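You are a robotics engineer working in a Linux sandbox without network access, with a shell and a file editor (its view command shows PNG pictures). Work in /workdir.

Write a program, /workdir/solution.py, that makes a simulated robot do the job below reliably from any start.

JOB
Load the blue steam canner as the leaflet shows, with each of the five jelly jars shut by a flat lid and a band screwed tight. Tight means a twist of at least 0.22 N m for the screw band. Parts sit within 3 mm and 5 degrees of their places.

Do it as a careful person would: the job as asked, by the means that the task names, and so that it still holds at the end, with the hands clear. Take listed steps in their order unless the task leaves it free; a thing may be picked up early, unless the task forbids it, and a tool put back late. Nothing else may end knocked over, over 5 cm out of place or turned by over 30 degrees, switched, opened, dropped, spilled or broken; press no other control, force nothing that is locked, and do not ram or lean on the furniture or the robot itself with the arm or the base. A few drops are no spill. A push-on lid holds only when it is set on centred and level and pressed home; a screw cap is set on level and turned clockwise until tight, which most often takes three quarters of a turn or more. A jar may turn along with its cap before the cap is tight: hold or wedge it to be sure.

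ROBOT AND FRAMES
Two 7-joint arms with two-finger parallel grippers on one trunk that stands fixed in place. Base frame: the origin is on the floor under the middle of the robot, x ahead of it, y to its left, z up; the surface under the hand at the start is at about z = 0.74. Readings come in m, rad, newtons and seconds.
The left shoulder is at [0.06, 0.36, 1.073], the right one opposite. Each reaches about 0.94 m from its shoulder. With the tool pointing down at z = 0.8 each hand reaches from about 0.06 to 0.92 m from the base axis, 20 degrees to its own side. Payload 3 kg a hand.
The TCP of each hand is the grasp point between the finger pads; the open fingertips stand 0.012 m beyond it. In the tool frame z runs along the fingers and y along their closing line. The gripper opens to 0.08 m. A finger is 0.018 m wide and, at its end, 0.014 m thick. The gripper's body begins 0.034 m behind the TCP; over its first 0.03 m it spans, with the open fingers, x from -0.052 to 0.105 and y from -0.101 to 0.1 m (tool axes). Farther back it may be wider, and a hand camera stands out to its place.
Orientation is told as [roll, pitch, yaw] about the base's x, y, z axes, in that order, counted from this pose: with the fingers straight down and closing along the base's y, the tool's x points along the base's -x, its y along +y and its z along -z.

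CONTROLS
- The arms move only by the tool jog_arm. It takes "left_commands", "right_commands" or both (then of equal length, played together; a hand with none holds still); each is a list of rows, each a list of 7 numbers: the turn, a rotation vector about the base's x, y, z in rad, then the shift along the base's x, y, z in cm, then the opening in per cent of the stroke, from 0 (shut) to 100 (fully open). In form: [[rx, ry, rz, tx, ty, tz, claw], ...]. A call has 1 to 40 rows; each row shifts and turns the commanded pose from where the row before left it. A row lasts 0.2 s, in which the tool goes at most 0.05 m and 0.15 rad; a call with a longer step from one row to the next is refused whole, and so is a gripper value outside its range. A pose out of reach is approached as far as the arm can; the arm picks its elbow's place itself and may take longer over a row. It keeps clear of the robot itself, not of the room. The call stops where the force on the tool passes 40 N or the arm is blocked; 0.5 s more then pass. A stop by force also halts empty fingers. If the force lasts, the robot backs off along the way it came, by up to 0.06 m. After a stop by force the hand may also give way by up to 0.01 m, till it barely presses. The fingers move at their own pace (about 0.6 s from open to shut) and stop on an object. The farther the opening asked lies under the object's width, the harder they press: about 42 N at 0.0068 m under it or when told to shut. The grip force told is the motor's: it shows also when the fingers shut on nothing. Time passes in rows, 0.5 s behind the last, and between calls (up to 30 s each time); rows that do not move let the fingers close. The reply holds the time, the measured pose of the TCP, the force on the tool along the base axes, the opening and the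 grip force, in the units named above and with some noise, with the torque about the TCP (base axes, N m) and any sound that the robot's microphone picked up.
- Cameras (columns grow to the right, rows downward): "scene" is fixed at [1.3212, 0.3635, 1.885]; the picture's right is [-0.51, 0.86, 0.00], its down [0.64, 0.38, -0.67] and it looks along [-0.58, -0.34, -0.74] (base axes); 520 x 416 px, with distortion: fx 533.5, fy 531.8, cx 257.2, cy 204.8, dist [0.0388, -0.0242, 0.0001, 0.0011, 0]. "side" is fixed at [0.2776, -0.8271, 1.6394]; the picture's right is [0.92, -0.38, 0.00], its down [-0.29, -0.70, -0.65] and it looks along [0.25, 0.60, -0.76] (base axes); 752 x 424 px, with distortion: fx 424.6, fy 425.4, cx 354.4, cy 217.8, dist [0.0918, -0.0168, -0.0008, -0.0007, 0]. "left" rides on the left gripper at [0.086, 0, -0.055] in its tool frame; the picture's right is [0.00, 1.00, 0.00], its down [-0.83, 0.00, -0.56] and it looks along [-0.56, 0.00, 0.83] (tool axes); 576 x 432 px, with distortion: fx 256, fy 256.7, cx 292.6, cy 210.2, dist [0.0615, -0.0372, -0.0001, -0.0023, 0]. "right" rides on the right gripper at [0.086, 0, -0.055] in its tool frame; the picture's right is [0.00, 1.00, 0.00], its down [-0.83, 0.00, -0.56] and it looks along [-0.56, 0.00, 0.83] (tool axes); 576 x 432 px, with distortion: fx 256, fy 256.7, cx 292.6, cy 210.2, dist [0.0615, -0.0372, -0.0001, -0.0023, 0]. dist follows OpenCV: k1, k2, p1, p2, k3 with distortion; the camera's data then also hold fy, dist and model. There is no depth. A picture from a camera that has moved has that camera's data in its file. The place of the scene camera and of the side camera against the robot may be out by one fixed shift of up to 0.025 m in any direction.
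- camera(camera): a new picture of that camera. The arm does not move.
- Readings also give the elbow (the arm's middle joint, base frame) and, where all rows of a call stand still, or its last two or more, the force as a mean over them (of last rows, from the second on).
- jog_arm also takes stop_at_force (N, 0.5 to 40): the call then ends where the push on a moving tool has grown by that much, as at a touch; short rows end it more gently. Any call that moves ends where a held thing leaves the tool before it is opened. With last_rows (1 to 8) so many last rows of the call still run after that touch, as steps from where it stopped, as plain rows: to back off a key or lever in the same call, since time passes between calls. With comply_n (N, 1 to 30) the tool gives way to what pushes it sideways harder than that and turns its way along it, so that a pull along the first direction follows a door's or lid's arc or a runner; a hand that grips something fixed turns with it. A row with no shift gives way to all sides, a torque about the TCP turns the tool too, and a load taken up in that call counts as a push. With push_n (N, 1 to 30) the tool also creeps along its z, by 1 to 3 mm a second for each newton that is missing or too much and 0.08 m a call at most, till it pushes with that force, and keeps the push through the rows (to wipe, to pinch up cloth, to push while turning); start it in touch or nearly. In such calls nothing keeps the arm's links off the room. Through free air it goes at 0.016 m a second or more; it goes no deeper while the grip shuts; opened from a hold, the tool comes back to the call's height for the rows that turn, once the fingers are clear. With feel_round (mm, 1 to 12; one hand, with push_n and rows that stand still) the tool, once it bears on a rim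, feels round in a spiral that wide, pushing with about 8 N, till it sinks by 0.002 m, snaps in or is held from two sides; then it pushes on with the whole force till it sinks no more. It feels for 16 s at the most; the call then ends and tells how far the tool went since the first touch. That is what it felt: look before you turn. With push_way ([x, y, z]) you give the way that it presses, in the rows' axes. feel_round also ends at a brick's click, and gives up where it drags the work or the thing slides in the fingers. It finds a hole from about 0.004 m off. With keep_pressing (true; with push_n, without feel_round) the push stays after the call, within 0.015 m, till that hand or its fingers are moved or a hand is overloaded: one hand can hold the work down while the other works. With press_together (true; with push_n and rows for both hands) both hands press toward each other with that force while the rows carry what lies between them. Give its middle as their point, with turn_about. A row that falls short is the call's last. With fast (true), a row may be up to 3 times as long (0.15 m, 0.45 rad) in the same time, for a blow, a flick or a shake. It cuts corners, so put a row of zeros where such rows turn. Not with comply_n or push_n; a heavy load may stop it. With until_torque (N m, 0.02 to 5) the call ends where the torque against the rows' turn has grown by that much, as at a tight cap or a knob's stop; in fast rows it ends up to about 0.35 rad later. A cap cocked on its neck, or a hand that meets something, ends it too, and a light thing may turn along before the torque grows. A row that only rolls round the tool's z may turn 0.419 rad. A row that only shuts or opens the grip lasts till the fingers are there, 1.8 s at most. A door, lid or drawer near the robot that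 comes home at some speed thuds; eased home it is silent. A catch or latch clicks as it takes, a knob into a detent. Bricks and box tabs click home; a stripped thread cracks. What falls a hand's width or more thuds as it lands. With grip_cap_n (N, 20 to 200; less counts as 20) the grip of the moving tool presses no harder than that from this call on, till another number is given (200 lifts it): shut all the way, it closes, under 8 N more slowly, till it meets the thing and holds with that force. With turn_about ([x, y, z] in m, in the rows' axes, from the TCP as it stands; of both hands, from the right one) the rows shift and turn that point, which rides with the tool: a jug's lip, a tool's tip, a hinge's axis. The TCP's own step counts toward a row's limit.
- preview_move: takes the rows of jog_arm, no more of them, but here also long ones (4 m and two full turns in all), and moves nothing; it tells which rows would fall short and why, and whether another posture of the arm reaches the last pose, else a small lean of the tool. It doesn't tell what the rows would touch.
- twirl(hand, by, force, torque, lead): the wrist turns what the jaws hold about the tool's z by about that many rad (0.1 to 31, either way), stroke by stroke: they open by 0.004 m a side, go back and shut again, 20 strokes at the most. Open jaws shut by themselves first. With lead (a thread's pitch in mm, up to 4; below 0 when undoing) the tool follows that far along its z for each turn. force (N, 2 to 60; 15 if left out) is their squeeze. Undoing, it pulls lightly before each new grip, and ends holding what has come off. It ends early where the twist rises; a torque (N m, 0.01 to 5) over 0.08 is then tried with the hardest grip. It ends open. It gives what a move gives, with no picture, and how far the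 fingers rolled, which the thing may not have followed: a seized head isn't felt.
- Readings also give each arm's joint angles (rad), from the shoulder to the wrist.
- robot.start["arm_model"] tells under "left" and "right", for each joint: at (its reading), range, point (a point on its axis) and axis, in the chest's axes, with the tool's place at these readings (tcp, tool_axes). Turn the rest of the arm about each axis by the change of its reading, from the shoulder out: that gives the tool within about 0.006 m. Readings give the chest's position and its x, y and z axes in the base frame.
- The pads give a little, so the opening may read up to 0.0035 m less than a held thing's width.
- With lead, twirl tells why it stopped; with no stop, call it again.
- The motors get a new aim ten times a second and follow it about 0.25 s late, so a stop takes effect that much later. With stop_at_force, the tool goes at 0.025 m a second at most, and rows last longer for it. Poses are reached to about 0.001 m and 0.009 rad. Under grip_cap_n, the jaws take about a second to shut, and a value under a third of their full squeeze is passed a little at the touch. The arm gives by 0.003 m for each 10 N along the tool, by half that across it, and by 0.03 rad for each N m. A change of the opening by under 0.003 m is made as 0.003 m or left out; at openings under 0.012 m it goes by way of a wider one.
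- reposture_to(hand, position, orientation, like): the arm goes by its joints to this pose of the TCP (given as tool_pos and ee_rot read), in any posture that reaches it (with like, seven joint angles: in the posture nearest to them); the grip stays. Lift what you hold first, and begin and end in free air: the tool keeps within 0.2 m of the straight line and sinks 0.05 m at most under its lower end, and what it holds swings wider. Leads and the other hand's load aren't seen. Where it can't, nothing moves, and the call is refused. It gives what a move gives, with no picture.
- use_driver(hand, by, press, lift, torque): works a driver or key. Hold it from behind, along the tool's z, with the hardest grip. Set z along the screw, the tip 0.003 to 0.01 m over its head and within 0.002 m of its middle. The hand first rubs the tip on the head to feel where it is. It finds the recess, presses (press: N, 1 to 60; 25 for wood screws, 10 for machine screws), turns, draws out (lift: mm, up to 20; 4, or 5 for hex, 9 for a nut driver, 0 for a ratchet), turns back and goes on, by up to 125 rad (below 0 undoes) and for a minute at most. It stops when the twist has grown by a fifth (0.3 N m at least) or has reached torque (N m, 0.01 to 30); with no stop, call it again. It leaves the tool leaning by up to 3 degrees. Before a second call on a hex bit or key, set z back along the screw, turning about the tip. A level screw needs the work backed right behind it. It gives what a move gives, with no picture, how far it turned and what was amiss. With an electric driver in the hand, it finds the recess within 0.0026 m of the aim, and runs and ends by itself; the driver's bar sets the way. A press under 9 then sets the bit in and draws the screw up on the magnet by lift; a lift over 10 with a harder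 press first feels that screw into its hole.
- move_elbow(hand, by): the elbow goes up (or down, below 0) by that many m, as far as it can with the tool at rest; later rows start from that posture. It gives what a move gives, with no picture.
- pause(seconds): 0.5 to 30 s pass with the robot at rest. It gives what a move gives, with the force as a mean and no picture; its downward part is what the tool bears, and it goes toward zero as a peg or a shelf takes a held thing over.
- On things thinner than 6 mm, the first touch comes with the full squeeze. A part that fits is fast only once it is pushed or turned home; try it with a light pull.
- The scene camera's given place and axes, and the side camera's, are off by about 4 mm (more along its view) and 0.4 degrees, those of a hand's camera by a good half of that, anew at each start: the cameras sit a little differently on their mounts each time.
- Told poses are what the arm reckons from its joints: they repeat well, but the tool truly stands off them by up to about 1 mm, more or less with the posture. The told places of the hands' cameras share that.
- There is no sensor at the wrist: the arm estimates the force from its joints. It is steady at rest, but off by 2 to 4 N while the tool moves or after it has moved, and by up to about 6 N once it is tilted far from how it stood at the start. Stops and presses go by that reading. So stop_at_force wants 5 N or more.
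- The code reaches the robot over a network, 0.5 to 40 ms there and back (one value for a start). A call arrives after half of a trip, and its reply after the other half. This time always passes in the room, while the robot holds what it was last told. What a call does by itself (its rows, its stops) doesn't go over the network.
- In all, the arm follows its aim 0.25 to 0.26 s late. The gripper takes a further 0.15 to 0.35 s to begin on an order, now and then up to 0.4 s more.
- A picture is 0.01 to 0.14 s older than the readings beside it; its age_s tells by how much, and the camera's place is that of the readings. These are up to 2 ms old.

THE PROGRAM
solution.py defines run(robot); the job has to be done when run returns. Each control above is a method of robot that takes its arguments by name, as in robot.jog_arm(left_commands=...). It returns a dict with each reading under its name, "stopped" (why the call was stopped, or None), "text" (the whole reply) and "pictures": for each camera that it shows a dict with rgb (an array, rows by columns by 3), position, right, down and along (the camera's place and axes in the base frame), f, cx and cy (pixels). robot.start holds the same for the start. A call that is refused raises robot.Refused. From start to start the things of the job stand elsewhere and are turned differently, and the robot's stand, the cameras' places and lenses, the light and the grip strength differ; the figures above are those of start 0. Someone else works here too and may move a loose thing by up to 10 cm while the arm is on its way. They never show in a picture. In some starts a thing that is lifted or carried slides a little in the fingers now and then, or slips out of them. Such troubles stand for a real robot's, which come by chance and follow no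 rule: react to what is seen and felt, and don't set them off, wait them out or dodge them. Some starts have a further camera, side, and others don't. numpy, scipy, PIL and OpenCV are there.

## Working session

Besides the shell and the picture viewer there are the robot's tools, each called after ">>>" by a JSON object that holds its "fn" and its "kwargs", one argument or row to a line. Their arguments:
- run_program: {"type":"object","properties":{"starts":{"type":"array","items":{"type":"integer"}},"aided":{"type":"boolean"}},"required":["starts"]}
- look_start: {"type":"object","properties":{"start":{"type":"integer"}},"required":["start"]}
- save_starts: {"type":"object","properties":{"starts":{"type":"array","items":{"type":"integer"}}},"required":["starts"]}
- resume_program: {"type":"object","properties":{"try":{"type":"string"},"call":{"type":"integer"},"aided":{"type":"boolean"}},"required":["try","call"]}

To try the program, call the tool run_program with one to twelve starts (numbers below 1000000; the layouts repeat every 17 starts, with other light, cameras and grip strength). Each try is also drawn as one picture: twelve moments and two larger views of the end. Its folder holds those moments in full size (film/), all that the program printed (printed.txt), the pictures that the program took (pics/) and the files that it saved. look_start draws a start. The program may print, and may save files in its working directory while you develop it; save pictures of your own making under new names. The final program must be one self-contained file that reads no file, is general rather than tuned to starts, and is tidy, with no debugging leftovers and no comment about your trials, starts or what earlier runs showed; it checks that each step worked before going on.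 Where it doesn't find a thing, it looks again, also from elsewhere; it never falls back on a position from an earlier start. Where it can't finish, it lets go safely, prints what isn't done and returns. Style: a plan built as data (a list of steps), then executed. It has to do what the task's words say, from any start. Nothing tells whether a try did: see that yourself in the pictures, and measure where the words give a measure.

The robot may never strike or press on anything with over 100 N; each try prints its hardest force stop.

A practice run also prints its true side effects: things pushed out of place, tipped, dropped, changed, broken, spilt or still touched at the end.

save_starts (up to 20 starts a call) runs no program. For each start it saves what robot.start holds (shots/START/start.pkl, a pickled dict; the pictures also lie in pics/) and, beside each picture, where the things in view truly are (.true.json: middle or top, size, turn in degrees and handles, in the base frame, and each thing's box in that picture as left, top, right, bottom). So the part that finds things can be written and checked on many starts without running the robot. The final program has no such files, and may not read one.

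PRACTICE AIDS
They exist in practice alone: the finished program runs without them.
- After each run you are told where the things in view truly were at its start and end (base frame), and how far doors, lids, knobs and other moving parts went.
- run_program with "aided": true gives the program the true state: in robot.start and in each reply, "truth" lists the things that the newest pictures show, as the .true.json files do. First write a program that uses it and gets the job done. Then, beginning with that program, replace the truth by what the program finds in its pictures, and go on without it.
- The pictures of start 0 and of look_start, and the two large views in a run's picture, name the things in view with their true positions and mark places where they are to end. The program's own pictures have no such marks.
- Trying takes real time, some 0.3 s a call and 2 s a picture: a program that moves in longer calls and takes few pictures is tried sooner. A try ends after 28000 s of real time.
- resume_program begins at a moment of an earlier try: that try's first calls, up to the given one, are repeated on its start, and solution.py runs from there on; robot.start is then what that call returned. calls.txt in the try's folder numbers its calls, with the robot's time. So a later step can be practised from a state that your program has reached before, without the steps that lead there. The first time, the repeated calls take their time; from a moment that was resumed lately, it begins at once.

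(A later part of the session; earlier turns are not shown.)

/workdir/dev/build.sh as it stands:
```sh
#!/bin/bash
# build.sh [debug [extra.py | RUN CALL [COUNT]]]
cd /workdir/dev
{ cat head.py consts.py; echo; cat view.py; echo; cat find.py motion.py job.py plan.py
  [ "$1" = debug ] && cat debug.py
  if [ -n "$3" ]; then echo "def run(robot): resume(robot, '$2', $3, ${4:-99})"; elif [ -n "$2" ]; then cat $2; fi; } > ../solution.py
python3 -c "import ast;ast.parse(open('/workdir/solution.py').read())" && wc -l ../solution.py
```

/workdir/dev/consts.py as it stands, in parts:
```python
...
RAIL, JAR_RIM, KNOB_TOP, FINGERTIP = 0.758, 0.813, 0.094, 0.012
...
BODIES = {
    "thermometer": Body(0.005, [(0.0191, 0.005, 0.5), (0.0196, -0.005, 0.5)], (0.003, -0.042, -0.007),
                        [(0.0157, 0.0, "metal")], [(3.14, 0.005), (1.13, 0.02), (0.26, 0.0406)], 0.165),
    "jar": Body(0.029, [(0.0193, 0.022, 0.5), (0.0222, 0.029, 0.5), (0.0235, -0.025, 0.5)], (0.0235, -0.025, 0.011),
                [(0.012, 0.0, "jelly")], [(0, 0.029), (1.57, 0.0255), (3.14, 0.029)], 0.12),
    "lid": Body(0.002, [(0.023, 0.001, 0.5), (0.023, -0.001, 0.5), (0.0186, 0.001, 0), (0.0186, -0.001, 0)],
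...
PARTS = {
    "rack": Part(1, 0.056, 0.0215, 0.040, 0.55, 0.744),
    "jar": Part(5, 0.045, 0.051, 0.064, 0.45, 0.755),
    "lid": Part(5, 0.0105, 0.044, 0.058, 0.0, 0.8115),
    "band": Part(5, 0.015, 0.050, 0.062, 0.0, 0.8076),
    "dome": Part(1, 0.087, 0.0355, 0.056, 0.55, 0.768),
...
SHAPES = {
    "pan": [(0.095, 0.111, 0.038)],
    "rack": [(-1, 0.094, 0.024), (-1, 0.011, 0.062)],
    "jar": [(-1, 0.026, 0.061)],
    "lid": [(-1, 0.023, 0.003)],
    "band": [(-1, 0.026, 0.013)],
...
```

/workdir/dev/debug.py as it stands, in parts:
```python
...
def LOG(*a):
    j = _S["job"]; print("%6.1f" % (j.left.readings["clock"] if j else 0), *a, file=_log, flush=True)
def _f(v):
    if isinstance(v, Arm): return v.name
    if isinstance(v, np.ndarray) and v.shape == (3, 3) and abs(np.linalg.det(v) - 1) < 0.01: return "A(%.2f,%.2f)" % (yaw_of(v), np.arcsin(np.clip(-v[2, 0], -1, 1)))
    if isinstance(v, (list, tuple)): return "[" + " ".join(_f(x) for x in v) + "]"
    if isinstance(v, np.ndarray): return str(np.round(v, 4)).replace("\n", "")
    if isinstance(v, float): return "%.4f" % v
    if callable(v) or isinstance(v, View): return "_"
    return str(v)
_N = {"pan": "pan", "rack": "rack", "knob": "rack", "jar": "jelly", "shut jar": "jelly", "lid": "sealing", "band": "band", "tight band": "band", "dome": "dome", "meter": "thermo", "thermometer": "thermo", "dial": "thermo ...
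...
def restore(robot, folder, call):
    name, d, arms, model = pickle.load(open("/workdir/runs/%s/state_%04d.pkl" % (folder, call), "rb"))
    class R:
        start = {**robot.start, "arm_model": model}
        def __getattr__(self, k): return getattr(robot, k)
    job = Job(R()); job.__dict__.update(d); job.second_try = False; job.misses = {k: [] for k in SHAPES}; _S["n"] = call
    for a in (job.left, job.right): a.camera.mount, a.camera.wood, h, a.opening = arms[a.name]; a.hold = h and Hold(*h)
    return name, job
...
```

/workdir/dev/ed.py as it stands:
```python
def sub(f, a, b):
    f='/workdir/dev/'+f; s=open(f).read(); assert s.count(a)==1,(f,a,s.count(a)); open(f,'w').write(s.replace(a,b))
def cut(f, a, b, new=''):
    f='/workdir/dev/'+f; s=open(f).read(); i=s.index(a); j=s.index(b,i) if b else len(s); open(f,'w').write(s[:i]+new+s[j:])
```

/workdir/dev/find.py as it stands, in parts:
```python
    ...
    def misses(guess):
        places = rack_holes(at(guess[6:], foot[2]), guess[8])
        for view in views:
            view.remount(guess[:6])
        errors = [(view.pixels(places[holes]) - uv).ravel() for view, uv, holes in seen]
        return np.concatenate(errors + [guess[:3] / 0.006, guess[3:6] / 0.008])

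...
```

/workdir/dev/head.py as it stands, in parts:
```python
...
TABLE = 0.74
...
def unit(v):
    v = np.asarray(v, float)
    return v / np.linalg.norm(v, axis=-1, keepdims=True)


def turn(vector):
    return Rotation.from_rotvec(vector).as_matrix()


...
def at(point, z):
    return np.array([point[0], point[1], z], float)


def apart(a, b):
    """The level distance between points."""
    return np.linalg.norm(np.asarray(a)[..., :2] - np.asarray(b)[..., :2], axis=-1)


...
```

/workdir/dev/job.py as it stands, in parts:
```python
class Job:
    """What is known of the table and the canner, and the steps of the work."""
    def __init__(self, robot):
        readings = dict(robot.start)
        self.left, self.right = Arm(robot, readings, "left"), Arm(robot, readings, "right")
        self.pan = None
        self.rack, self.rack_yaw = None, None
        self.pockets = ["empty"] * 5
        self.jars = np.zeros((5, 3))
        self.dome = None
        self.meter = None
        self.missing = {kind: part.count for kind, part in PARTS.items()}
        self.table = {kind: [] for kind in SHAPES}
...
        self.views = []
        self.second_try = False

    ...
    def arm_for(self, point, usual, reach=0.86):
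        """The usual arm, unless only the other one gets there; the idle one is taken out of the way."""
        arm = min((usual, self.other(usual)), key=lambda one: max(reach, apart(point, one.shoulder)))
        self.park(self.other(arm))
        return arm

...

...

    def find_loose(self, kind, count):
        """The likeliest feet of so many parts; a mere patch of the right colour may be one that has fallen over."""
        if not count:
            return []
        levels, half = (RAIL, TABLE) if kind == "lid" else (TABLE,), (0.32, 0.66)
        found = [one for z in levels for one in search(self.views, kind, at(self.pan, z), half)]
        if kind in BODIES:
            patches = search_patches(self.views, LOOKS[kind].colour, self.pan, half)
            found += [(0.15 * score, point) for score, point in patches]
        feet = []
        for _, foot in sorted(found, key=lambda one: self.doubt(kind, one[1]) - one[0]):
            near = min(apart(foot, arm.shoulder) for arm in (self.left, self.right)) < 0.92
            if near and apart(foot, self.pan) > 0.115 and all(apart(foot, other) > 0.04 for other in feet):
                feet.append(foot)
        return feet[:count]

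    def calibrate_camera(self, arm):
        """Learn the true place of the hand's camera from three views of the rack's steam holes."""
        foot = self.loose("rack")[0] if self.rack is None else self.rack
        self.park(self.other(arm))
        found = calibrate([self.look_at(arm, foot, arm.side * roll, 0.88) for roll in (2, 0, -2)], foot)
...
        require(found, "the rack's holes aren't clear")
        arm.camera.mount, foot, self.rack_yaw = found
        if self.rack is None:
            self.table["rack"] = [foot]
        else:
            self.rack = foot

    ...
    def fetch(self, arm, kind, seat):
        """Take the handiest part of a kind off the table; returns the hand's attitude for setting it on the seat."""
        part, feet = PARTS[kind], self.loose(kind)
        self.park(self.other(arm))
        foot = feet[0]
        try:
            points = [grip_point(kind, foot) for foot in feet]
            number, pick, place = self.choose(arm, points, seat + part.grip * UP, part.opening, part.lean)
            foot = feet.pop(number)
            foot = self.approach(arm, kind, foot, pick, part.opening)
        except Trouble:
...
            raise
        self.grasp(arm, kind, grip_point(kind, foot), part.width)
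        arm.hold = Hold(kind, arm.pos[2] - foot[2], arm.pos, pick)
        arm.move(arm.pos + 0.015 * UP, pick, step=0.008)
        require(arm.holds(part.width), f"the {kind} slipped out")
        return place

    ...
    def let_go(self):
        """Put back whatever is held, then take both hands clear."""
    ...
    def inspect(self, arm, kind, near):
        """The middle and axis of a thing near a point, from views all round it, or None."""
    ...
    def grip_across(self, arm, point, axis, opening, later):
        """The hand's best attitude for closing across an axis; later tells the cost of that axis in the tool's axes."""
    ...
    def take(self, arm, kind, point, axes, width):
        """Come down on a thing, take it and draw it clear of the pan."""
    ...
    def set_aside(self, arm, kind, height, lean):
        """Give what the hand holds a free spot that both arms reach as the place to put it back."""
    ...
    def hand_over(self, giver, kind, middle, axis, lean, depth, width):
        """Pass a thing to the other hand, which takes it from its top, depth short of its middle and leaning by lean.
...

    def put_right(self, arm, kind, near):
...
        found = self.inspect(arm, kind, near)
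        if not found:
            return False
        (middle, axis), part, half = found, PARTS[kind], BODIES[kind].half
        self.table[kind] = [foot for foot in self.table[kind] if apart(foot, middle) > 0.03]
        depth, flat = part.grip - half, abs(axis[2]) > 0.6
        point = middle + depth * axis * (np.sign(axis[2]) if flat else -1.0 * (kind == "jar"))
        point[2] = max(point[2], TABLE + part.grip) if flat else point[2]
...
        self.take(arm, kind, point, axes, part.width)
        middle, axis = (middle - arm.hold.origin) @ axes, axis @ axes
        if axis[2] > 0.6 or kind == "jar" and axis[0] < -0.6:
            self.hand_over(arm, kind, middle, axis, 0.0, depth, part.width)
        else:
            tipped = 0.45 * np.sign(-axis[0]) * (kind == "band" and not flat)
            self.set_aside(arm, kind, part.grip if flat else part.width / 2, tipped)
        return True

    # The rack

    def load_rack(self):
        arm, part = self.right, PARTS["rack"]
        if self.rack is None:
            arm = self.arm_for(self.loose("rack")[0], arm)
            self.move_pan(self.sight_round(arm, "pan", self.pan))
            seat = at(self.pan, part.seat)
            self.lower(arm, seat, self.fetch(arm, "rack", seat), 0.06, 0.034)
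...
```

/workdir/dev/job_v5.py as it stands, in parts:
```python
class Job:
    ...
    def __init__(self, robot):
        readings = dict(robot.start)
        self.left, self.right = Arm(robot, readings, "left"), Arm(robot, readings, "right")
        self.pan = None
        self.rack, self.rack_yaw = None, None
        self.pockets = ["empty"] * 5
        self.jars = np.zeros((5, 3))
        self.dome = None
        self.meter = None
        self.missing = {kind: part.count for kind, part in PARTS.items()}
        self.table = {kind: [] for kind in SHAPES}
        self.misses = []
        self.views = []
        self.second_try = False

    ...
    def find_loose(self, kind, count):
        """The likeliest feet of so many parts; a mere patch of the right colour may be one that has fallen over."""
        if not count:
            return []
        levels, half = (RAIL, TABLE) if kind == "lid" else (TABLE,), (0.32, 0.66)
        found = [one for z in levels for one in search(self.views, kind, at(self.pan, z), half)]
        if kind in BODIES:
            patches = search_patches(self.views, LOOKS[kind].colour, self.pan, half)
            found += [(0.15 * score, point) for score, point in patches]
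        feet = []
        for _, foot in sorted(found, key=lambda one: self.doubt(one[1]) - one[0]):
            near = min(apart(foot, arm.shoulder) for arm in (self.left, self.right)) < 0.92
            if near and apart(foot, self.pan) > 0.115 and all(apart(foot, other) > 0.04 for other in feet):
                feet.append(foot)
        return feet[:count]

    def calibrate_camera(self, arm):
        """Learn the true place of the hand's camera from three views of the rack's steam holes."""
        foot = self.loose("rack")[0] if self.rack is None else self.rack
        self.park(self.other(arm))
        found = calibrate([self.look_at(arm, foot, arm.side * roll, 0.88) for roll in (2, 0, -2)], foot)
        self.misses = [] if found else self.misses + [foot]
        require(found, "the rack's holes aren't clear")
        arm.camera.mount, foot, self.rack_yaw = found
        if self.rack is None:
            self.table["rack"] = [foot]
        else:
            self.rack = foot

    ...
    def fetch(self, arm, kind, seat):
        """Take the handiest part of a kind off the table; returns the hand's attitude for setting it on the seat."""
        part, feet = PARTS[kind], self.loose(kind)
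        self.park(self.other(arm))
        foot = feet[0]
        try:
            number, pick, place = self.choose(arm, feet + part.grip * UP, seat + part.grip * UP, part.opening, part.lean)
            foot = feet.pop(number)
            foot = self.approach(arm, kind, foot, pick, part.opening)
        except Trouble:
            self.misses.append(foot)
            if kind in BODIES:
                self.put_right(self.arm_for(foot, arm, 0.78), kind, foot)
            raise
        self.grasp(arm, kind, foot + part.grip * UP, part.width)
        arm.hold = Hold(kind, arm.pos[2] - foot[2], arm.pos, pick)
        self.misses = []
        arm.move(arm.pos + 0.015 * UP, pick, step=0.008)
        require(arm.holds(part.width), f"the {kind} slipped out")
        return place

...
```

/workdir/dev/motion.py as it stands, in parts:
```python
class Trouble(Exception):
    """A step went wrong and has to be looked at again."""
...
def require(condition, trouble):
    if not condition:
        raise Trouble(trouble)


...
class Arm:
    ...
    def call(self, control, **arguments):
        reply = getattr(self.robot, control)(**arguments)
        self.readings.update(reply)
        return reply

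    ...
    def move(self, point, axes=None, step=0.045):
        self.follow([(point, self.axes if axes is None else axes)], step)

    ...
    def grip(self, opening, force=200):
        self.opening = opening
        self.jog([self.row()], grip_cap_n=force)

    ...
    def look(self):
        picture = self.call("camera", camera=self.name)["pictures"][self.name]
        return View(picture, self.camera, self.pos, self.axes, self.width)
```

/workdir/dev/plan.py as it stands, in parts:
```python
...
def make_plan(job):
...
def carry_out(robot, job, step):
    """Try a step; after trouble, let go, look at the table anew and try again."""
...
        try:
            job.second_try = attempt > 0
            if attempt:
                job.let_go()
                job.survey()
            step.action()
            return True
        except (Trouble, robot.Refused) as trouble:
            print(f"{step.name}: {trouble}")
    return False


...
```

```bash
cd /workdir/dev; grep -e "grasp .right lid" -e "lower lid" -e centre_lid -e "locate lid.*z0.8" ../runs/036_start52/log.txt | head -34 | sed -e 's/  */ /g' | cut -c7-170; grep -e ' twist ' -e gauge -e insert_m ../runs/036_start52/log.txt | sed -e 's/  */ /g' -e 's/twist.*->//' | cut -c7-260
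```

```text
 #182 grasp [right lid [ 0.5194 -0.2489 0.763 ] 0.0440] -> at [ 0.5192 -0.2487 0.7631] w 0.0444 true [0.519, -0.249] z0.758 yaw -95 tilt 0
 #189 lower lid -> [ 0.7272 -0.0097 0.8138] at [ 0.7276 -0.0094 0.8259] left 7.0 true [0.727, -0.009] z0.821 yaw -83 tilt 0
 #193 locate lid [ 0.7258 -0.0085] moved [3.2 1.2] fit 0.48 err [-0.2 0.5] z0.811 tilt 3
 #197 grasp [right lid [ 0.7227 -0.0097 0.8195] 0.0460] -> at [ 0.7229 -0.0095 0.8191] w 0.0450 true [0.723, -0.009] z0.811 yaw -84 tilt 0
 #201 locate lid [ 0.7229 -0.0099] moved [ 0.2 -0.2] fit 0.56 err [-0.1 -0.9] z0.811 tilt 0
 #201 centre_lid [right [ 0.7227 -0.0097 0.8115]] -> true [0.723, -0.009] z0.811 yaw -84 tilt 0 | true [0.723, -0.009] z0.755 yaw 70 tilt 0
 #210 grasp [right lid [ 0.4956 -0.4997 0.763 ] 0.0440] -> at [ 0.4946 -0.4999 0.7627] w 0.0444 true [0.495, -0.5] z0.758 yaw -95 tilt 0
 #216 lower lid -> [ 0.7661 -0.1111 0.8138] at [ 0.7659 -0.111 0.8261] left 7.6 true [0.766, -0.111] z0.821 yaw -125 tilt 0
 #220 locate lid [ 0.7658 -0.1091] moved [-0.4 8.1] fit 0.44 err [0.8 1.9] z0.809 tilt 6
 #224 grasp [right lid [ 0.7661 -0.1171 0.8195] 0.0460] -> at [ 0.7661 -0.1171 0.8187] w 0.0444 true [0.766, -0.116] z0.811 yaw -130 tilt 0
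 #228 locate lid [ 0.7663 -0.1172] moved [ 0.1 -0.1] fit 0.72 err [ 0.3 -1.2] z0.811 tilt 0
 #228 centre_lid [right [ 0.7661 -0.1171 0.8115]] -> true [0.766, -0.116] z0.811 yaw -130 tilt 0 | true [0.766, -0.116] z0.755 yaw -134 tilt 0
 #237 grasp [right lid [ 0.5134 -0.3117 0.763 ] 0.0440] -> at [ 0.5128 -0.3113 0.7626] w 0.0444 true [0.513, -0.311] z0.758 yaw -95 tilt 0
 #244 lower lid -> [ 0.669 -0.0561 0.8138] at [ 0.6686 -0.0569 0.8261] left 7.7 true [0.668, -0.057] z0.821 yaw 168 tilt 1
 #248 locate lid [ 0.6684 -0.0565] moved [-0.7 -0.4] fit 0.68 err [-0.6 -0.5] z0.811 tilt 0
 #248 centre_lid [right [ 0.669 -0.0561 0.8115]] -> true [0.669, -0.056] z0.811 yaw 168 tilt 0 | true [0.669, -0.055] z0.755 yaw 88 tilt 0
 #258 grasp [right lid [ 0.5016 -0.4372 0.763 ] 0.0440] -> at [ 0.5013 -0.4369 0.7627] w 0.0444 true [0.501, -0.437] z0.758 yaw -95 tilt 0
 #264 lower lid -> [ 0.6911 -0.1175 0.8138] at [ 0.6912 -0.1177 0.8256] left 7.1 true [0.691, -0.117] z0.821 yaw -126 tilt 0
 #268 locate lid [ 0.6915 -0.1162] moved [-3.6 5.3] fit 0.47 err [0.5 0.8] z0.810 tilt 6
 #272 grasp [right lid [ 0.6951 -0.1215 0.8195] 0.0460] -> at [ 0.6946 -0.1216 0.8193] w 0.0443 true [0.695, -0.12] z0.811 yaw -137 tilt 1
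 #276 locate lid [ 0.6953 -0.1209] moved [0.3 0.6] fit 0.59 err [ 0.3 -0.9] z0.811 tilt 0
 #276 centre_lid [right [ 0.6951 -0.1215 0.8115]] -> true [0.695, -0.12] z0.811 yaw -138 tilt 0 | true [0.695, -0.12] z0.755 yaw -12 tilt 0
 #300 grasp [right lid [ 0.5076 -0.3746 0.763 ] 0.0440] -> at [ 0.5081 -0.3745 0.7632] w 0.0444 true [0.508, -0.374] z0.758 yaw -95 tilt 0
 #306 lower lid -> [ 0.7888 -0.0734 0.8138] at [ 0.7889 -0.073 0.8261] left 7.1 true [0.789, -0.073] z0.821 yaw 175 tilt 0
 #310 locate lid [ 0.789 -0.0735] moved [ 0.2 -0.1] fit 0.72 err [ 0. -0.5] z0.811 tilt 0
 #310 centre_lid [right [ 0.7888 -0.0734 0.8115]] -> true [0.789, -0.073] z0.811 yaw 175 tilt 0 | true [0.789, -0.073] z0.755 yaw 1 tilt 0
 #322 locate lid [ 0.7889 -0.0734] moved [ 0.1 -0. ] fit 0.41 err [-0.1 -0.4] z0.811 tilt 0
 #437 locate lid [ 0.7526 -0.0131] moved [1.5 1.3] fit 0.47 err [-0.4 -0.1] z0.811 tilt 0
 #577 locate lid [ 0.7429 -0.1283] moved [3.8 1.4] fit 0.31 err [-0.1 -0.3] z0.811 tilt 0
 #669 locate lid [ 0.6833 -0.0296] moved [1.3 0.7] fit 0.45 err [ 0.3 -0.6] z0.811 tilt 0
 #777 locate lid [ 0.6779 -0.0993] moved [3.6 0.9] fit 0.48 err [-0.1 -0.3] z0.811 tilt 0
 #783 locate lid [ 0.6777 -0.0994] moved [-0.2 -0.1] fit 0.53 err [-0.3 -0.4] z0.811 tilt 0
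 #789 locate lid [ 0.6779 -0.0992] moved [0.2 0.2] fit 0.51 err [-0.1 -0.2] z0.811 tilt 0
 #411  True (-0.02,-0.72) 0.08,0.01 -0.04,0.01 0.02,0.02 0.01,0.01 0.05,0.12 0.19,0.22 0.13,0.15 0.06,0.09 0.25,0.28 0.36,0.45 0.56,0.53 (-0.10,-0.63) true [0.563, -0.128] z0.740 yaw -83 tilt 0 | true [0.557, 0.001] z0.903 yaw 69 tilt 0
 #551  True (-0.04,-0.67) 0.01,0.00 -0.04,0.05 0.01,0.02 0.09,0.01 0.05,0.03 0.10,0.05 0.12,0.12 0.10,0.08 0.38,0.33 0.41,0.41 0.27,0.31 0.19,0.23 0.17,0.25 0.11,0.15 -0.02,0.03 0.24,0.25 0.30,0.39 (-0.11,-0.61) true [0.563, -0.128] z0.740 yaw -83 tilt 0
 #643  True (-0.09,-0.55) 0.15,0.06 0.23,0.11 0.52,0.29 0.52,0.26 0.59,0.28 (0.06,-0.65) true [0.557, 0.0] z0.951 yaw -102 tilt 1 | true [0.557, 0.001] z0.903 yaw 170 tilt 1
 #751  True (-0.11,-0.48) 0.19,0.32 0.42,0.50 0.31,0.37 0.27,0.29 0.24,0.33 0.16,0.24 0.11,0.08 0.06,-0.04 0.50,0.40 (-0.14,-0.62) true [0.563, -0.128] z0.740 yaw -83 tilt 0 | true [0.557, 0.001] z0.904 yaw -64 tilt 1
 #859  True (-0.03,-0.55) 0.24,0.14 0.10,0.11 0.14,0.05 0.36,0.35 0.35,0.35 0.61,0.55 (-0.02,-0.57) true [0.557, 0.001] z0.951 yaw -14 tilt 0 | true [0.557, 0.001] z0.903 yaw -61 tilt 0
 #983 gauge [0.0138 0.0004 0.0266] [0.4596 0.0126 0.8881] -> [ 0.0124 -0.0006 0.0256] [ 0.444 -0.0221 0.8958] [ 0.5577 -0.019 1.0065] tilt 107.1 true [0.557, -0.018, 1.006] tilt 109
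 #994 gauge [0.0006 0.0003 0.0032] [ 0.1321 0.0136 -0.9911] -> [0.0006 0. 0.0032] [ 0.1767 -0.0251 -0.9839] [ 0.5585 -0.0187 1.007 ] tilt 109.7 true [0.558, -0.018, 1.006] tilt 109
 #1010 insert_meter [left [0.0006 0. 0.0032] [ 0.1767 -0.0251 -0.9839]] -> true [0.729, -0.069, 0.849] tilt 0
```

```bash
cd /workdir/dev; grep -n "misses" job.py debug.py; python3 - <<'E'
from ed import *
cut('job.py','    def doubt(self','    def find_loose','''    def doubt(self, kind, foot):
        """How much speaks against a find: lids belong on their rail, and a close look may have shown nothing."""
        return 0.05 * (foot[2] < RAIL) + 0.2 * sum(apart(foot, other) < 0.025 for other in self.misses[kind])

''')
sub('job.py','key=lambda one: self.doubt(one[1]) - one[0])','key=lambda one: self.doubt(kind, one[1]) - one[0])')
sub('job.py','''        self.misses = []
        self.views = []
        self.second''','''        self.misses = {kind: [] for kind in SHAPES}
        self.views = []
        self.second''')
sub('job.py','''        self.misses = [] if found else self.misses + [foot]
        require(found''','''        self.misses["rack"] += [] if found else [foot]
        require(found''')
sub('job.py','''            self.misses.append(foot)
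            if kind in BODIES:
                self.put_right(self.arm_for(foot, arm, 0.78), kind, foot)
            raise
''','''            if not (kind in BODIES and self.put_right(self.arm_for(foot, arm, 0.78), kind, foot)):
                self.misses[kind].append(foot)
            raise
''')
sub('job.py','''        self.misses = []
        arm.move(arm.pos + 0.015''','''        arm.move(arm.pos + 0.015''')
cut('job.py','    def put_right(self','    # The rack','''    def put_right(self, arm, kind, near):
        """Whether there is a part near this point; if so, take it so that it is put back upright on a free spot."""
        found = self.inspect(arm, kind, near)
        if not found:
            return False
        (middle, axis), part, half = found, PARTS[kind], BODIES[kind].half
        self.table[kind] = [foot for foot in self.table[kind] if apart(foot, middle) > 0.03]
        depth, flat = part.grip - half, abs(axis[2]) > 0.6
        point = middle + depth * axis * (np.sign(axis[2]) if flat else -1.0 * (kind == "jar"))
        point[2] = max(point[2], TABLE + part.grip) if flat else point[2]
        axes = self.grip_across(arm, point, axis, part.opening, lambda own: 300 * own[0] ** 2 if flat else 1 + own[0])
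        self.take(arm, kind, point, axes, part.width)
        middle, axis = (middle - arm.hold.origin) @ axes, axis @ axes
        if axis[2] > 0.6 or kind == "jar" and axis[0] < -0.6:
            self.hand_over(arm, kind, middle, axis, 0.0, depth, part.width)
        else:
            tipped = 0.45 * np.sign(-axis[0]) * (kind == "band" and not flat)
            self.set_aside(arm, kind, part.grip if flat else part.width / 2, tipped)
        return True

''')
sub('plan.py','for attempt in range(8):','for attempt in range(12):')
sub('debug.py','job.second_try = False;','job.second_try = False; job.misses = {k: [] for k in SHAPES};')
E
cat > xdrop.py <<'E'
_fetch = Job.fetch; _D = {"n": 0}; _rng = np.random.default_rng(SEED)
def __fetch(j, arm, kind, seat):
    place = _fetch(j, arm, kind, seat)
    if kind in KINDS and _D.setdefault(kind, 0) < 5 and _D["n"]:
        _D["n"] = 0; _D[kind] += 1
        way = unit(at(seat - arm.pos, 0)) * _rng.uniform(-0.06, 0.06) ; way = way if way @ (seat - arm.pos) > 0 else 0 * way
        arm.move(at(arm.pos, 0.885)); arm.move(arm.pos + way, arm.axes @ turn([0, _rng.uniform(-0.9, 0.9) * (kind != "jar"), 0]))
        arm.grip(0.075); arm.hold = None; p = arm.pos; arm.call("pause", seconds=2); arm.look()
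        LOG("DROPPED", kind, _f(p), [(t["centre"], t["tilt"]) for t in j.left.readings["truth"] if _N[kind] in t["name"] and t["centre"][2] < 0.8 and (t["tilt"] > 2 or t["centre"][2] < 0.758)])
        raise Trouble("dropped")
    return place
Job.fetch = __fetch
def run(robot):
    name, job = restore(robot, FOLDER, CALL); plan = make_plan(job); i = [s.name for s in plan].index(name)
    for s in plan[i:]:
        if "tight" in s.name: job.pockets = ["tight" if x == "screwed" else x for x in job.pockets]; continue
        if "middle" in s.name: break
        _D["n"] = 1
        if not carry_out(robot, job, s):
            if s.name.startswith("lid"): job.pockets[job.pockets.index("jar")] = "lid"; job.missing["lid"] -= 1
            else: break
    job.let_go()
E
sed -e "s/FOLDER/'033_start59'/; s/CALL/169/; s/SEED/1/; s/KINDS/('lid','band')/" xdrop.py > x4.py; ./build.sh debug x4.py
```

```text
job.py:17:        self.misses = []
job.py:182:        return 0.05 * (foot[2] < RAIL) + 0.1 * sum(np.linalg.norm(foot - other) < 0.012 for other in self.misses)
job.py:205:        self.misses = [] if found else self.misses + [foot]
job.py:257:            self.misses.append(foot)
job.py:263:        self.misses = []
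1512 ../solution.py
```

>>> {"fn": "resume_program", "kwargs": {
  "try": "033_start59",
  "call": 169,
  "aided": true
}}

```text
start 59: the program ran to its end; ended at 2394 s after 1008 calls; force stops 0; side effects: none; picture: runs/037_start59/film.png
truly, at the start (base frame, m): canner pan middle [0.71, -0.09, 0.759], turned -90.0 degrees; jar rack middle [0.758, -0.427, 0.771], turned -90.0 degrees; small jelly jar middle [0.551, 0.333, 0.769], turned 127.0 degrees; flat sealing lid middle [0.515, -0.247, 0.76], turned -92.0 degrees; small jelly jar middle [0.528, 0.246, 0.769], turned -71.0 degrees; flat sealing lid middle [0.514, -0.31, 0.76], turned -92.0 degrees; small jelly jar middle [0.554, 0.158, 0.769], turned 36.0 degrees; flat sealing lid middle [0.512, -0.372, 0.76], turned -92.0 degrees; small jelly jar middle [0.501, -0.027, 0.769], turned -81.0 degrees; flat sealing lid middle [0.51, -0.435, 0.76], turned -92.0 degrees; small jelly jar middle [0.721, 0.073, 0.769], turned 145.0 degrees; flat sealing lid middle [0.509, -0.498, 0.76], turned -92.0 degrees; glass canner dome middle [0.806, 0.285, 0.787], turned 150.0 degrees; dial thermometer middle [0.848, -0.283, 0.763], turned 148.0 degrees; screw band middle [0.595, -0.23, 0.746], turned -90.0 degrees; screw band middle [0.592, -0.306, 0.746], turned -87.0 degrees
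truly, at the end (base frame, m): canner pan middle [0.71, -0.09, 0.759], turned -90.0 degrees; jar rack middle [0.713, -0.089, 0.775], turned -39.0 degrees; small jelly jar middle [0.746, -0.139, 0.784], turned -152.0 degrees; flat sealing lid middle [0.771, -0.073, 0.813], turned -42.0 degrees; small jelly jar middle [0.717, -0.029, 0.784], turned -75.0 degrees; flat sealing lid middle [0.676, -0.135, 0.813], turned -69.0 degrees; small jelly jar middle [0.676, -0.135, 0.784], turned 73.0 degrees; flat sealing lid middle [0.657, -0.067, 0.813], turned 13.0 degrees; small jelly jar middle [0.657, -0.067, 0.784], turned -102.0 degrees; flat sealing lid middle [0.717, -0.029, 0.813], turned -143.0 degrees; small jelly jar middle [0.772, -0.073, 0.784], turned -150.0 degrees; flat sealing lid middle [0.746, -0.139, 0.813], turned -78.0 degrees; glass canner dome middle [0.806, 0.285, 0.787], turned 150.0 degrees; dial thermometer middle [0.848, -0.283, 0.763], turned 148.0 degrees; screw band middle [0.676, -0.135, 0.81], turned -21.0 degrees; screw band middle [0.717, -0.029, 0.81], turned -63.0 degrees
lid 1 on its jar: dropped
lid 2 on its jar: dropped
lid 2 on its jar: the lid is moving
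lid 3 on its jar: the lid isn't where it was
lid 3 on its jar: dropped
lid 4 on its jar: dropped
lid 5 on its jar: dropped
lid 5 on its jar: the lid isn't where it was
band 1 on its jar: dropped
band 2 on its jar: dropped
band 3 on its jar: dropped
band 3 on its jar: the band isn't where it was
band 4 on its jar: dropped
band 4 on its jar: the band isn't where it was
band 5 on its jar: the right hand has no room or reach there
band 5 on its jar: dropped
```

```bash
cd /workdir/dev; grep -e DROPPED -e STEP -e find_body -e PRINT -e grip_across -e gauge -e REFUSED -e set_aside ../runs/037_start59/log.txt | sed -e 's/  */ /g' | cut -c7-170 | grep -v ": dropped" | head -90
```

```text
 STEP #169 lid 1 on its jar
 DROPPED lid [ 0.5101 -0.497 0.8855] [([0.51, -0.476, 0.762], 175)]
 STEP #229 lid 2 on its jar
 DROPPED lid [ 0.5106 -0.4359 0.8851] [([0.467, -0.398, 0.746], 15), ([0.518, -0.518, 0.76], 180)]
 #282 find_body lid 0.49 [ 0.4674 -0.3988 0.7465] tilt 14.0 true [0.467, -0.398, 0.746] tilt 15
 #282 grip_across [right [ 0.4653 -0.3988 0.7548] [-0.2416 -0.0005 0.9704] 0.0580 _] -> A(0.00,0.24) 
 #289 set_aside [right lid 0.0105 -0.0000] -> [[0.5306 0.06 0.7505] A(0.61,-0.00)]
 PRINT #289 lid 2 on its jar: the lid is moving 
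 STEP #336 lid 3 on its jar
 #350 find_body lid 0.41 [ 0.5184 -0.5186 0.758 ] tilt 178.1 true [0.518, -0.518, 0.76] tilt 180
 #350 grip_across [right [ 0.5184 -0.5183 0.7665] [-0.0075 -0.0321 -0.9995] 0.0580 _] -> A(-0.86,-0.00) 
 #367 gauge [ 0.0006 -0.0002 0.0087] [-0.0194 -0.0267 0.9995] -> [ 0.0016 -0.0005 0.0072] [0.0216 0.0155 0.9996] [ 0.5389 -0.0019 0.9997] tilt 89.8 true [0.539, -0.
 #372 set_aside [left lid 0.0105 0.0000] -> [[0.5306 0.06 0.7505] A(-2.25,-0.00)]
 PRINT #373 lid 3 on its jar: the lid isn't where it was 
 DROPPED lid [0.5318 0.0602 0.8851] [([0.529, 0.059, 0.742], 0)]
 STEP #461 lid 4 on its jar
 DROPPED lid [ 0.5298 -0.3364 0.8857] [([0.644, -0.376, 0.742], 0)]
 STEP #520 lid 5 on its jar
 DROPPED lid [ 0.5154 -0.3038 0.8844] [([0.516, -0.295, 0.76], 180)]
 #574 find_body lid 0.41 [ 0.5166 -0.2951 0.758 ] tilt 177.9 true [0.516, -0.295, 0.76] tilt 180
 #574 grip_across [right [ 0.5167 -0.2948 0.7665] [-0.0059 -0.0354 -0.9994] 0.0580 _] -> A(1.51,-0.05) 
 #590 gauge [-0.0006 -0.0001 0.009 ] [-0.0123 0.0038 0.9999] -> [-0.0003 -0.0006 0.007 ] [-0.0444 0.0022 0.999 ] [ 0.5397 -0.0021 0.9995] tilt 90.4 true [0.54, -0.0
 #595 set_aside [left lid 0.0105 0.0000] -> [[0.5306 0.06 0.7505] A(-2.25,-0.00)]
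 PRINT #596 lid 5 on its jar: the lid isn't where it was 
 STEP #646 band 1 on its jar
 DROPPED band [ 0.6026 -0.4766 0.8849] [([0.595, -0.23, 0.746], 0), ([0.592, -0.306, 0.746], 0)]
 STEP #716 band 1 screwed down
 STEP #735 band 2 on its jar
 DROPPED band [ 0.5952 -0.2314 0.8847] [([0.546, -0.325, 0.756], 23), ([0.594, -0.305, 0.746], 0)]
 STEP #789 band 2 screwed down
 STEP #798 band 3 on its jar
 DROPPED band [ 0.6684 -0.2538 0.8852] [([0.546, -0.325, 0.756], 23)]
 #850 find_body band 0.44 [ 0.6394 -0.2843 0.7468] tilt 179.3 true [0.546, -0.325, 0.756] tilt 23
 #850 grip_across [right [ 0.6393 -0.2843 0.7553] [ 0.0112 0.0036 -0.9999] 0.0620 _] -> A(1.67,-0.00) 
 #866 gauge [-0.0005 0.0003 0.0085] [-0.0024 -0.0115 0.9999] -> [-0.0005 0. 0.0072] [-0.0105 -0.0226 0.9997] [ 0.5398 -0.0011 1.0001] tilt 91.2 true [0.717, -0.029,
 #871 set_aside [left band 0.0150 0.0000] -> [[0.5306 0.06 0.755 ] A(-2.25,-0.00)]
 PRINT #872 band 3 on its jar: the band isn't where it was 
 STEP #917 band 3 screwed down
 STEP #931 band 4 on its jar
 DROPPED band [ 0.4703 -0.1874 0.8859] [([0.546, -0.325, 0.756], 23)]
 #983 find_body band 0.51 [ 0.4701 -0.2038 0.751 ] tilt 169.7 true [0.546, -0.325, 0.756] tilt 23
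 #983 grip_across [right [ 0.4688 -0.2031 0.7594] [ 0.159 -0.081 -0.9839] 0.0620 _] -> A(2.67,-0.19) 
 #999 gauge [ 0.0011 -0.0004 0.0096] [-0.0126 -0. 0.9999] -> [ 0.0009 -0.0008 0.0141] [-0.0403 0.0158 0.9991] [0.5403 0.0044 0.9995] tilt 89.6 true [0.717, -0.03, 0
 #1004 set_aside [left band 0.0150 0.0000] -> [[0.5306 0.06 0.755 ] A(-2.25,-0.00)]
 PRINT #1005 band 4 on its jar: the band isn't where it was 
 STEP #1050 band 4 screwed down
 STEP #1069 band 5 on its jar
 #1077 find_body band 0.53 [ 0.5469 -0.3253 0.7556] tilt 21.8 true [0.546, -0.325, 0.756] tilt 23
 #1077 grip_across [right [ 0.55 -0.3253 0.7635] [ 0.3714 -0.001 0.9285] 0.0620 _] -> A(-0.00,-0.38) 
 #1083 set_aside [right band 0.0150 -0.0000] -> [[0.5306 0.06 0.755 ] A(0.61,-0.00)]
 PRINT #1083 band 5 on its jar: the right hand has no room or reach there 
 DROPPED band [0.5315 0.0602 0.8857] [([0.55, 0.222, 0.746], 0)]
 STEP #1163 band 5 screwed down
```

```bash
cd /workdir; ls; ls dev; wc -l dev/{head,consts,view,find,motion,job,plan,debug}.py; cat dev/build.sh; cat dev/sm; cat dev/lg
```

```text
dev
pics
runs
shots
solution.py
start0
v
armdata.py
base.py
build.sh
cache_009_start1_left.pkl
cache_009_start1_right.pkl
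cache_009_start2_left.pkl
cache_009_start2_right.pkl
cache_009_start3_left.pkl
cache_009_start3_right.pkl
cache_009_start4_left.pkl
cache_009_start4_right.pkl
cache_009_start6_left.pkl
cache_009_start6_right.pkl
cache_009_start9_left.pkl
cache_009_start9_right.pkl
cache_011_start17_left.pkl
cache_011_start17_right.pkl
cache_011_start18_right.pkl
cache_011_start19_left.pkl
cache_011_start19_right.pkl
cache_011_start20_left.pkl
cache_011_start20_right.pkl
cache_011_start21_left.pkl
cache_011_start21_right.pkl
cache_011_start22_left.pkl
cache_011_start22_right.pkl
cache_011_start23_left.pkl
cache_011_start23_right.pkl
cache_011_start26_left.pkl
cache_011_start26_right.pkl
cache_011_start28_left.pkl
cache_011_start28_right.pkl
cache_011_start30_left.pkl
cache_011_start30_right.pkl
cache_011_start31_left.pkl
cache_011_start31_right.pkl
cache_011_start32_left.pkl
cache_011_start32_right.pkl
cal011.pkl
col.pkl
consts.py
debug.py
dv.py
ed.py
exp10.py
find.py
find_v2.py
fits.py
head.py
job.py
job_v1.py
job_v2.py
job_v3.py
job_v4.py
job_v5.py
kin.py
lg
lib.py
motion.py
motion_old.py
motion_v4.py
o0
o1
off.py
plan.py
pr.sh
sm
t1.py
t10.py
t11.py
t12.py
t13.py
t14.py
t15.py
t16.py
t17.py
t18.py
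t19.py
t2.py
t20.py
t21.py
t22.py
t23.py
t24.py
t25.py
t26.py
t27.py
t28.py
t29.py
t3.py
t30.py
t4.py
t5.py
t6.py
t7.py
t8.py
t9.py
view.py
x1.py
x2.py
x2band.py
x2jar.py
x3.py
x4.py
x5.py
x6.py
xdrop.py
   43 dev/head.py
   73 dev/consts.py
   92 dev/view.py
  220 dev/find.py
  173 dev/motion.py
  719 dev/job.py
   50 dev/plan.py
  118 dev/debug.py
 1488 total
#!/bin/bash
# build.sh [debug [extra.py | RUN CALL [COUNT]]]
cd /workdir/dev
{ cat head.py consts.py; echo; cat view.py; echo; cat find.py motion.py job.py plan.py
  [ "$1" = debug ] && cat debug.py
  if [ -n "$3" ]; then echo "def run(robot): resume(robot, '$2', $3, ${4:-99})"; elif [ -n "$2" ]; then cat $2; fi; } > ../solution.py
python3 -c "import ast;ast.parse(open('/workdir/solution.py').read())" && wc -l ../solution.py
#!/bin/bash
# summary of a run's troubles
for d in /workdir/runs/$1*; do echo "== $(basename $d) $(grep -c STEP $d/log.txt) steps; twists: $(grep ' twist ' $d/log.txt | sed -e 's/true.*//' -e 's/.*->//' | awk '{m=0; for(i=2;i<=NF;i++) if($i+0>m) m=$i+0; printf "%s/%d ", m, NF-1}')"; grep -e PRINT -e SOUND -e "out of reach" -e NONE -e reposture $d/log.txt | sed -e 's/  */ /g' | cut -c1-${2:-150} | head -${3:-12}; done
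#!/bin/bash
# lg run from_call to_call
awk -v a=$2 -v b=$3 '{ if (match($0,/#[0-9]+/)) n=substr($0,RSTART+1,RLENGTH-1)+0; if (n>=a && n<=b) print }' /workdir/runs/$1/log.txt | grep -v -e find_loose -e ' cpu ' | sed -e 's/stopped in row \([0-9]*\) ([a-z]* hand): the force on the tool chang.*/touch\1/' -e 's/  */ /g' -e 's/jog_arm //' -e "s/'stop_at_force': /f/" | cut -c1-${4:-190}
```

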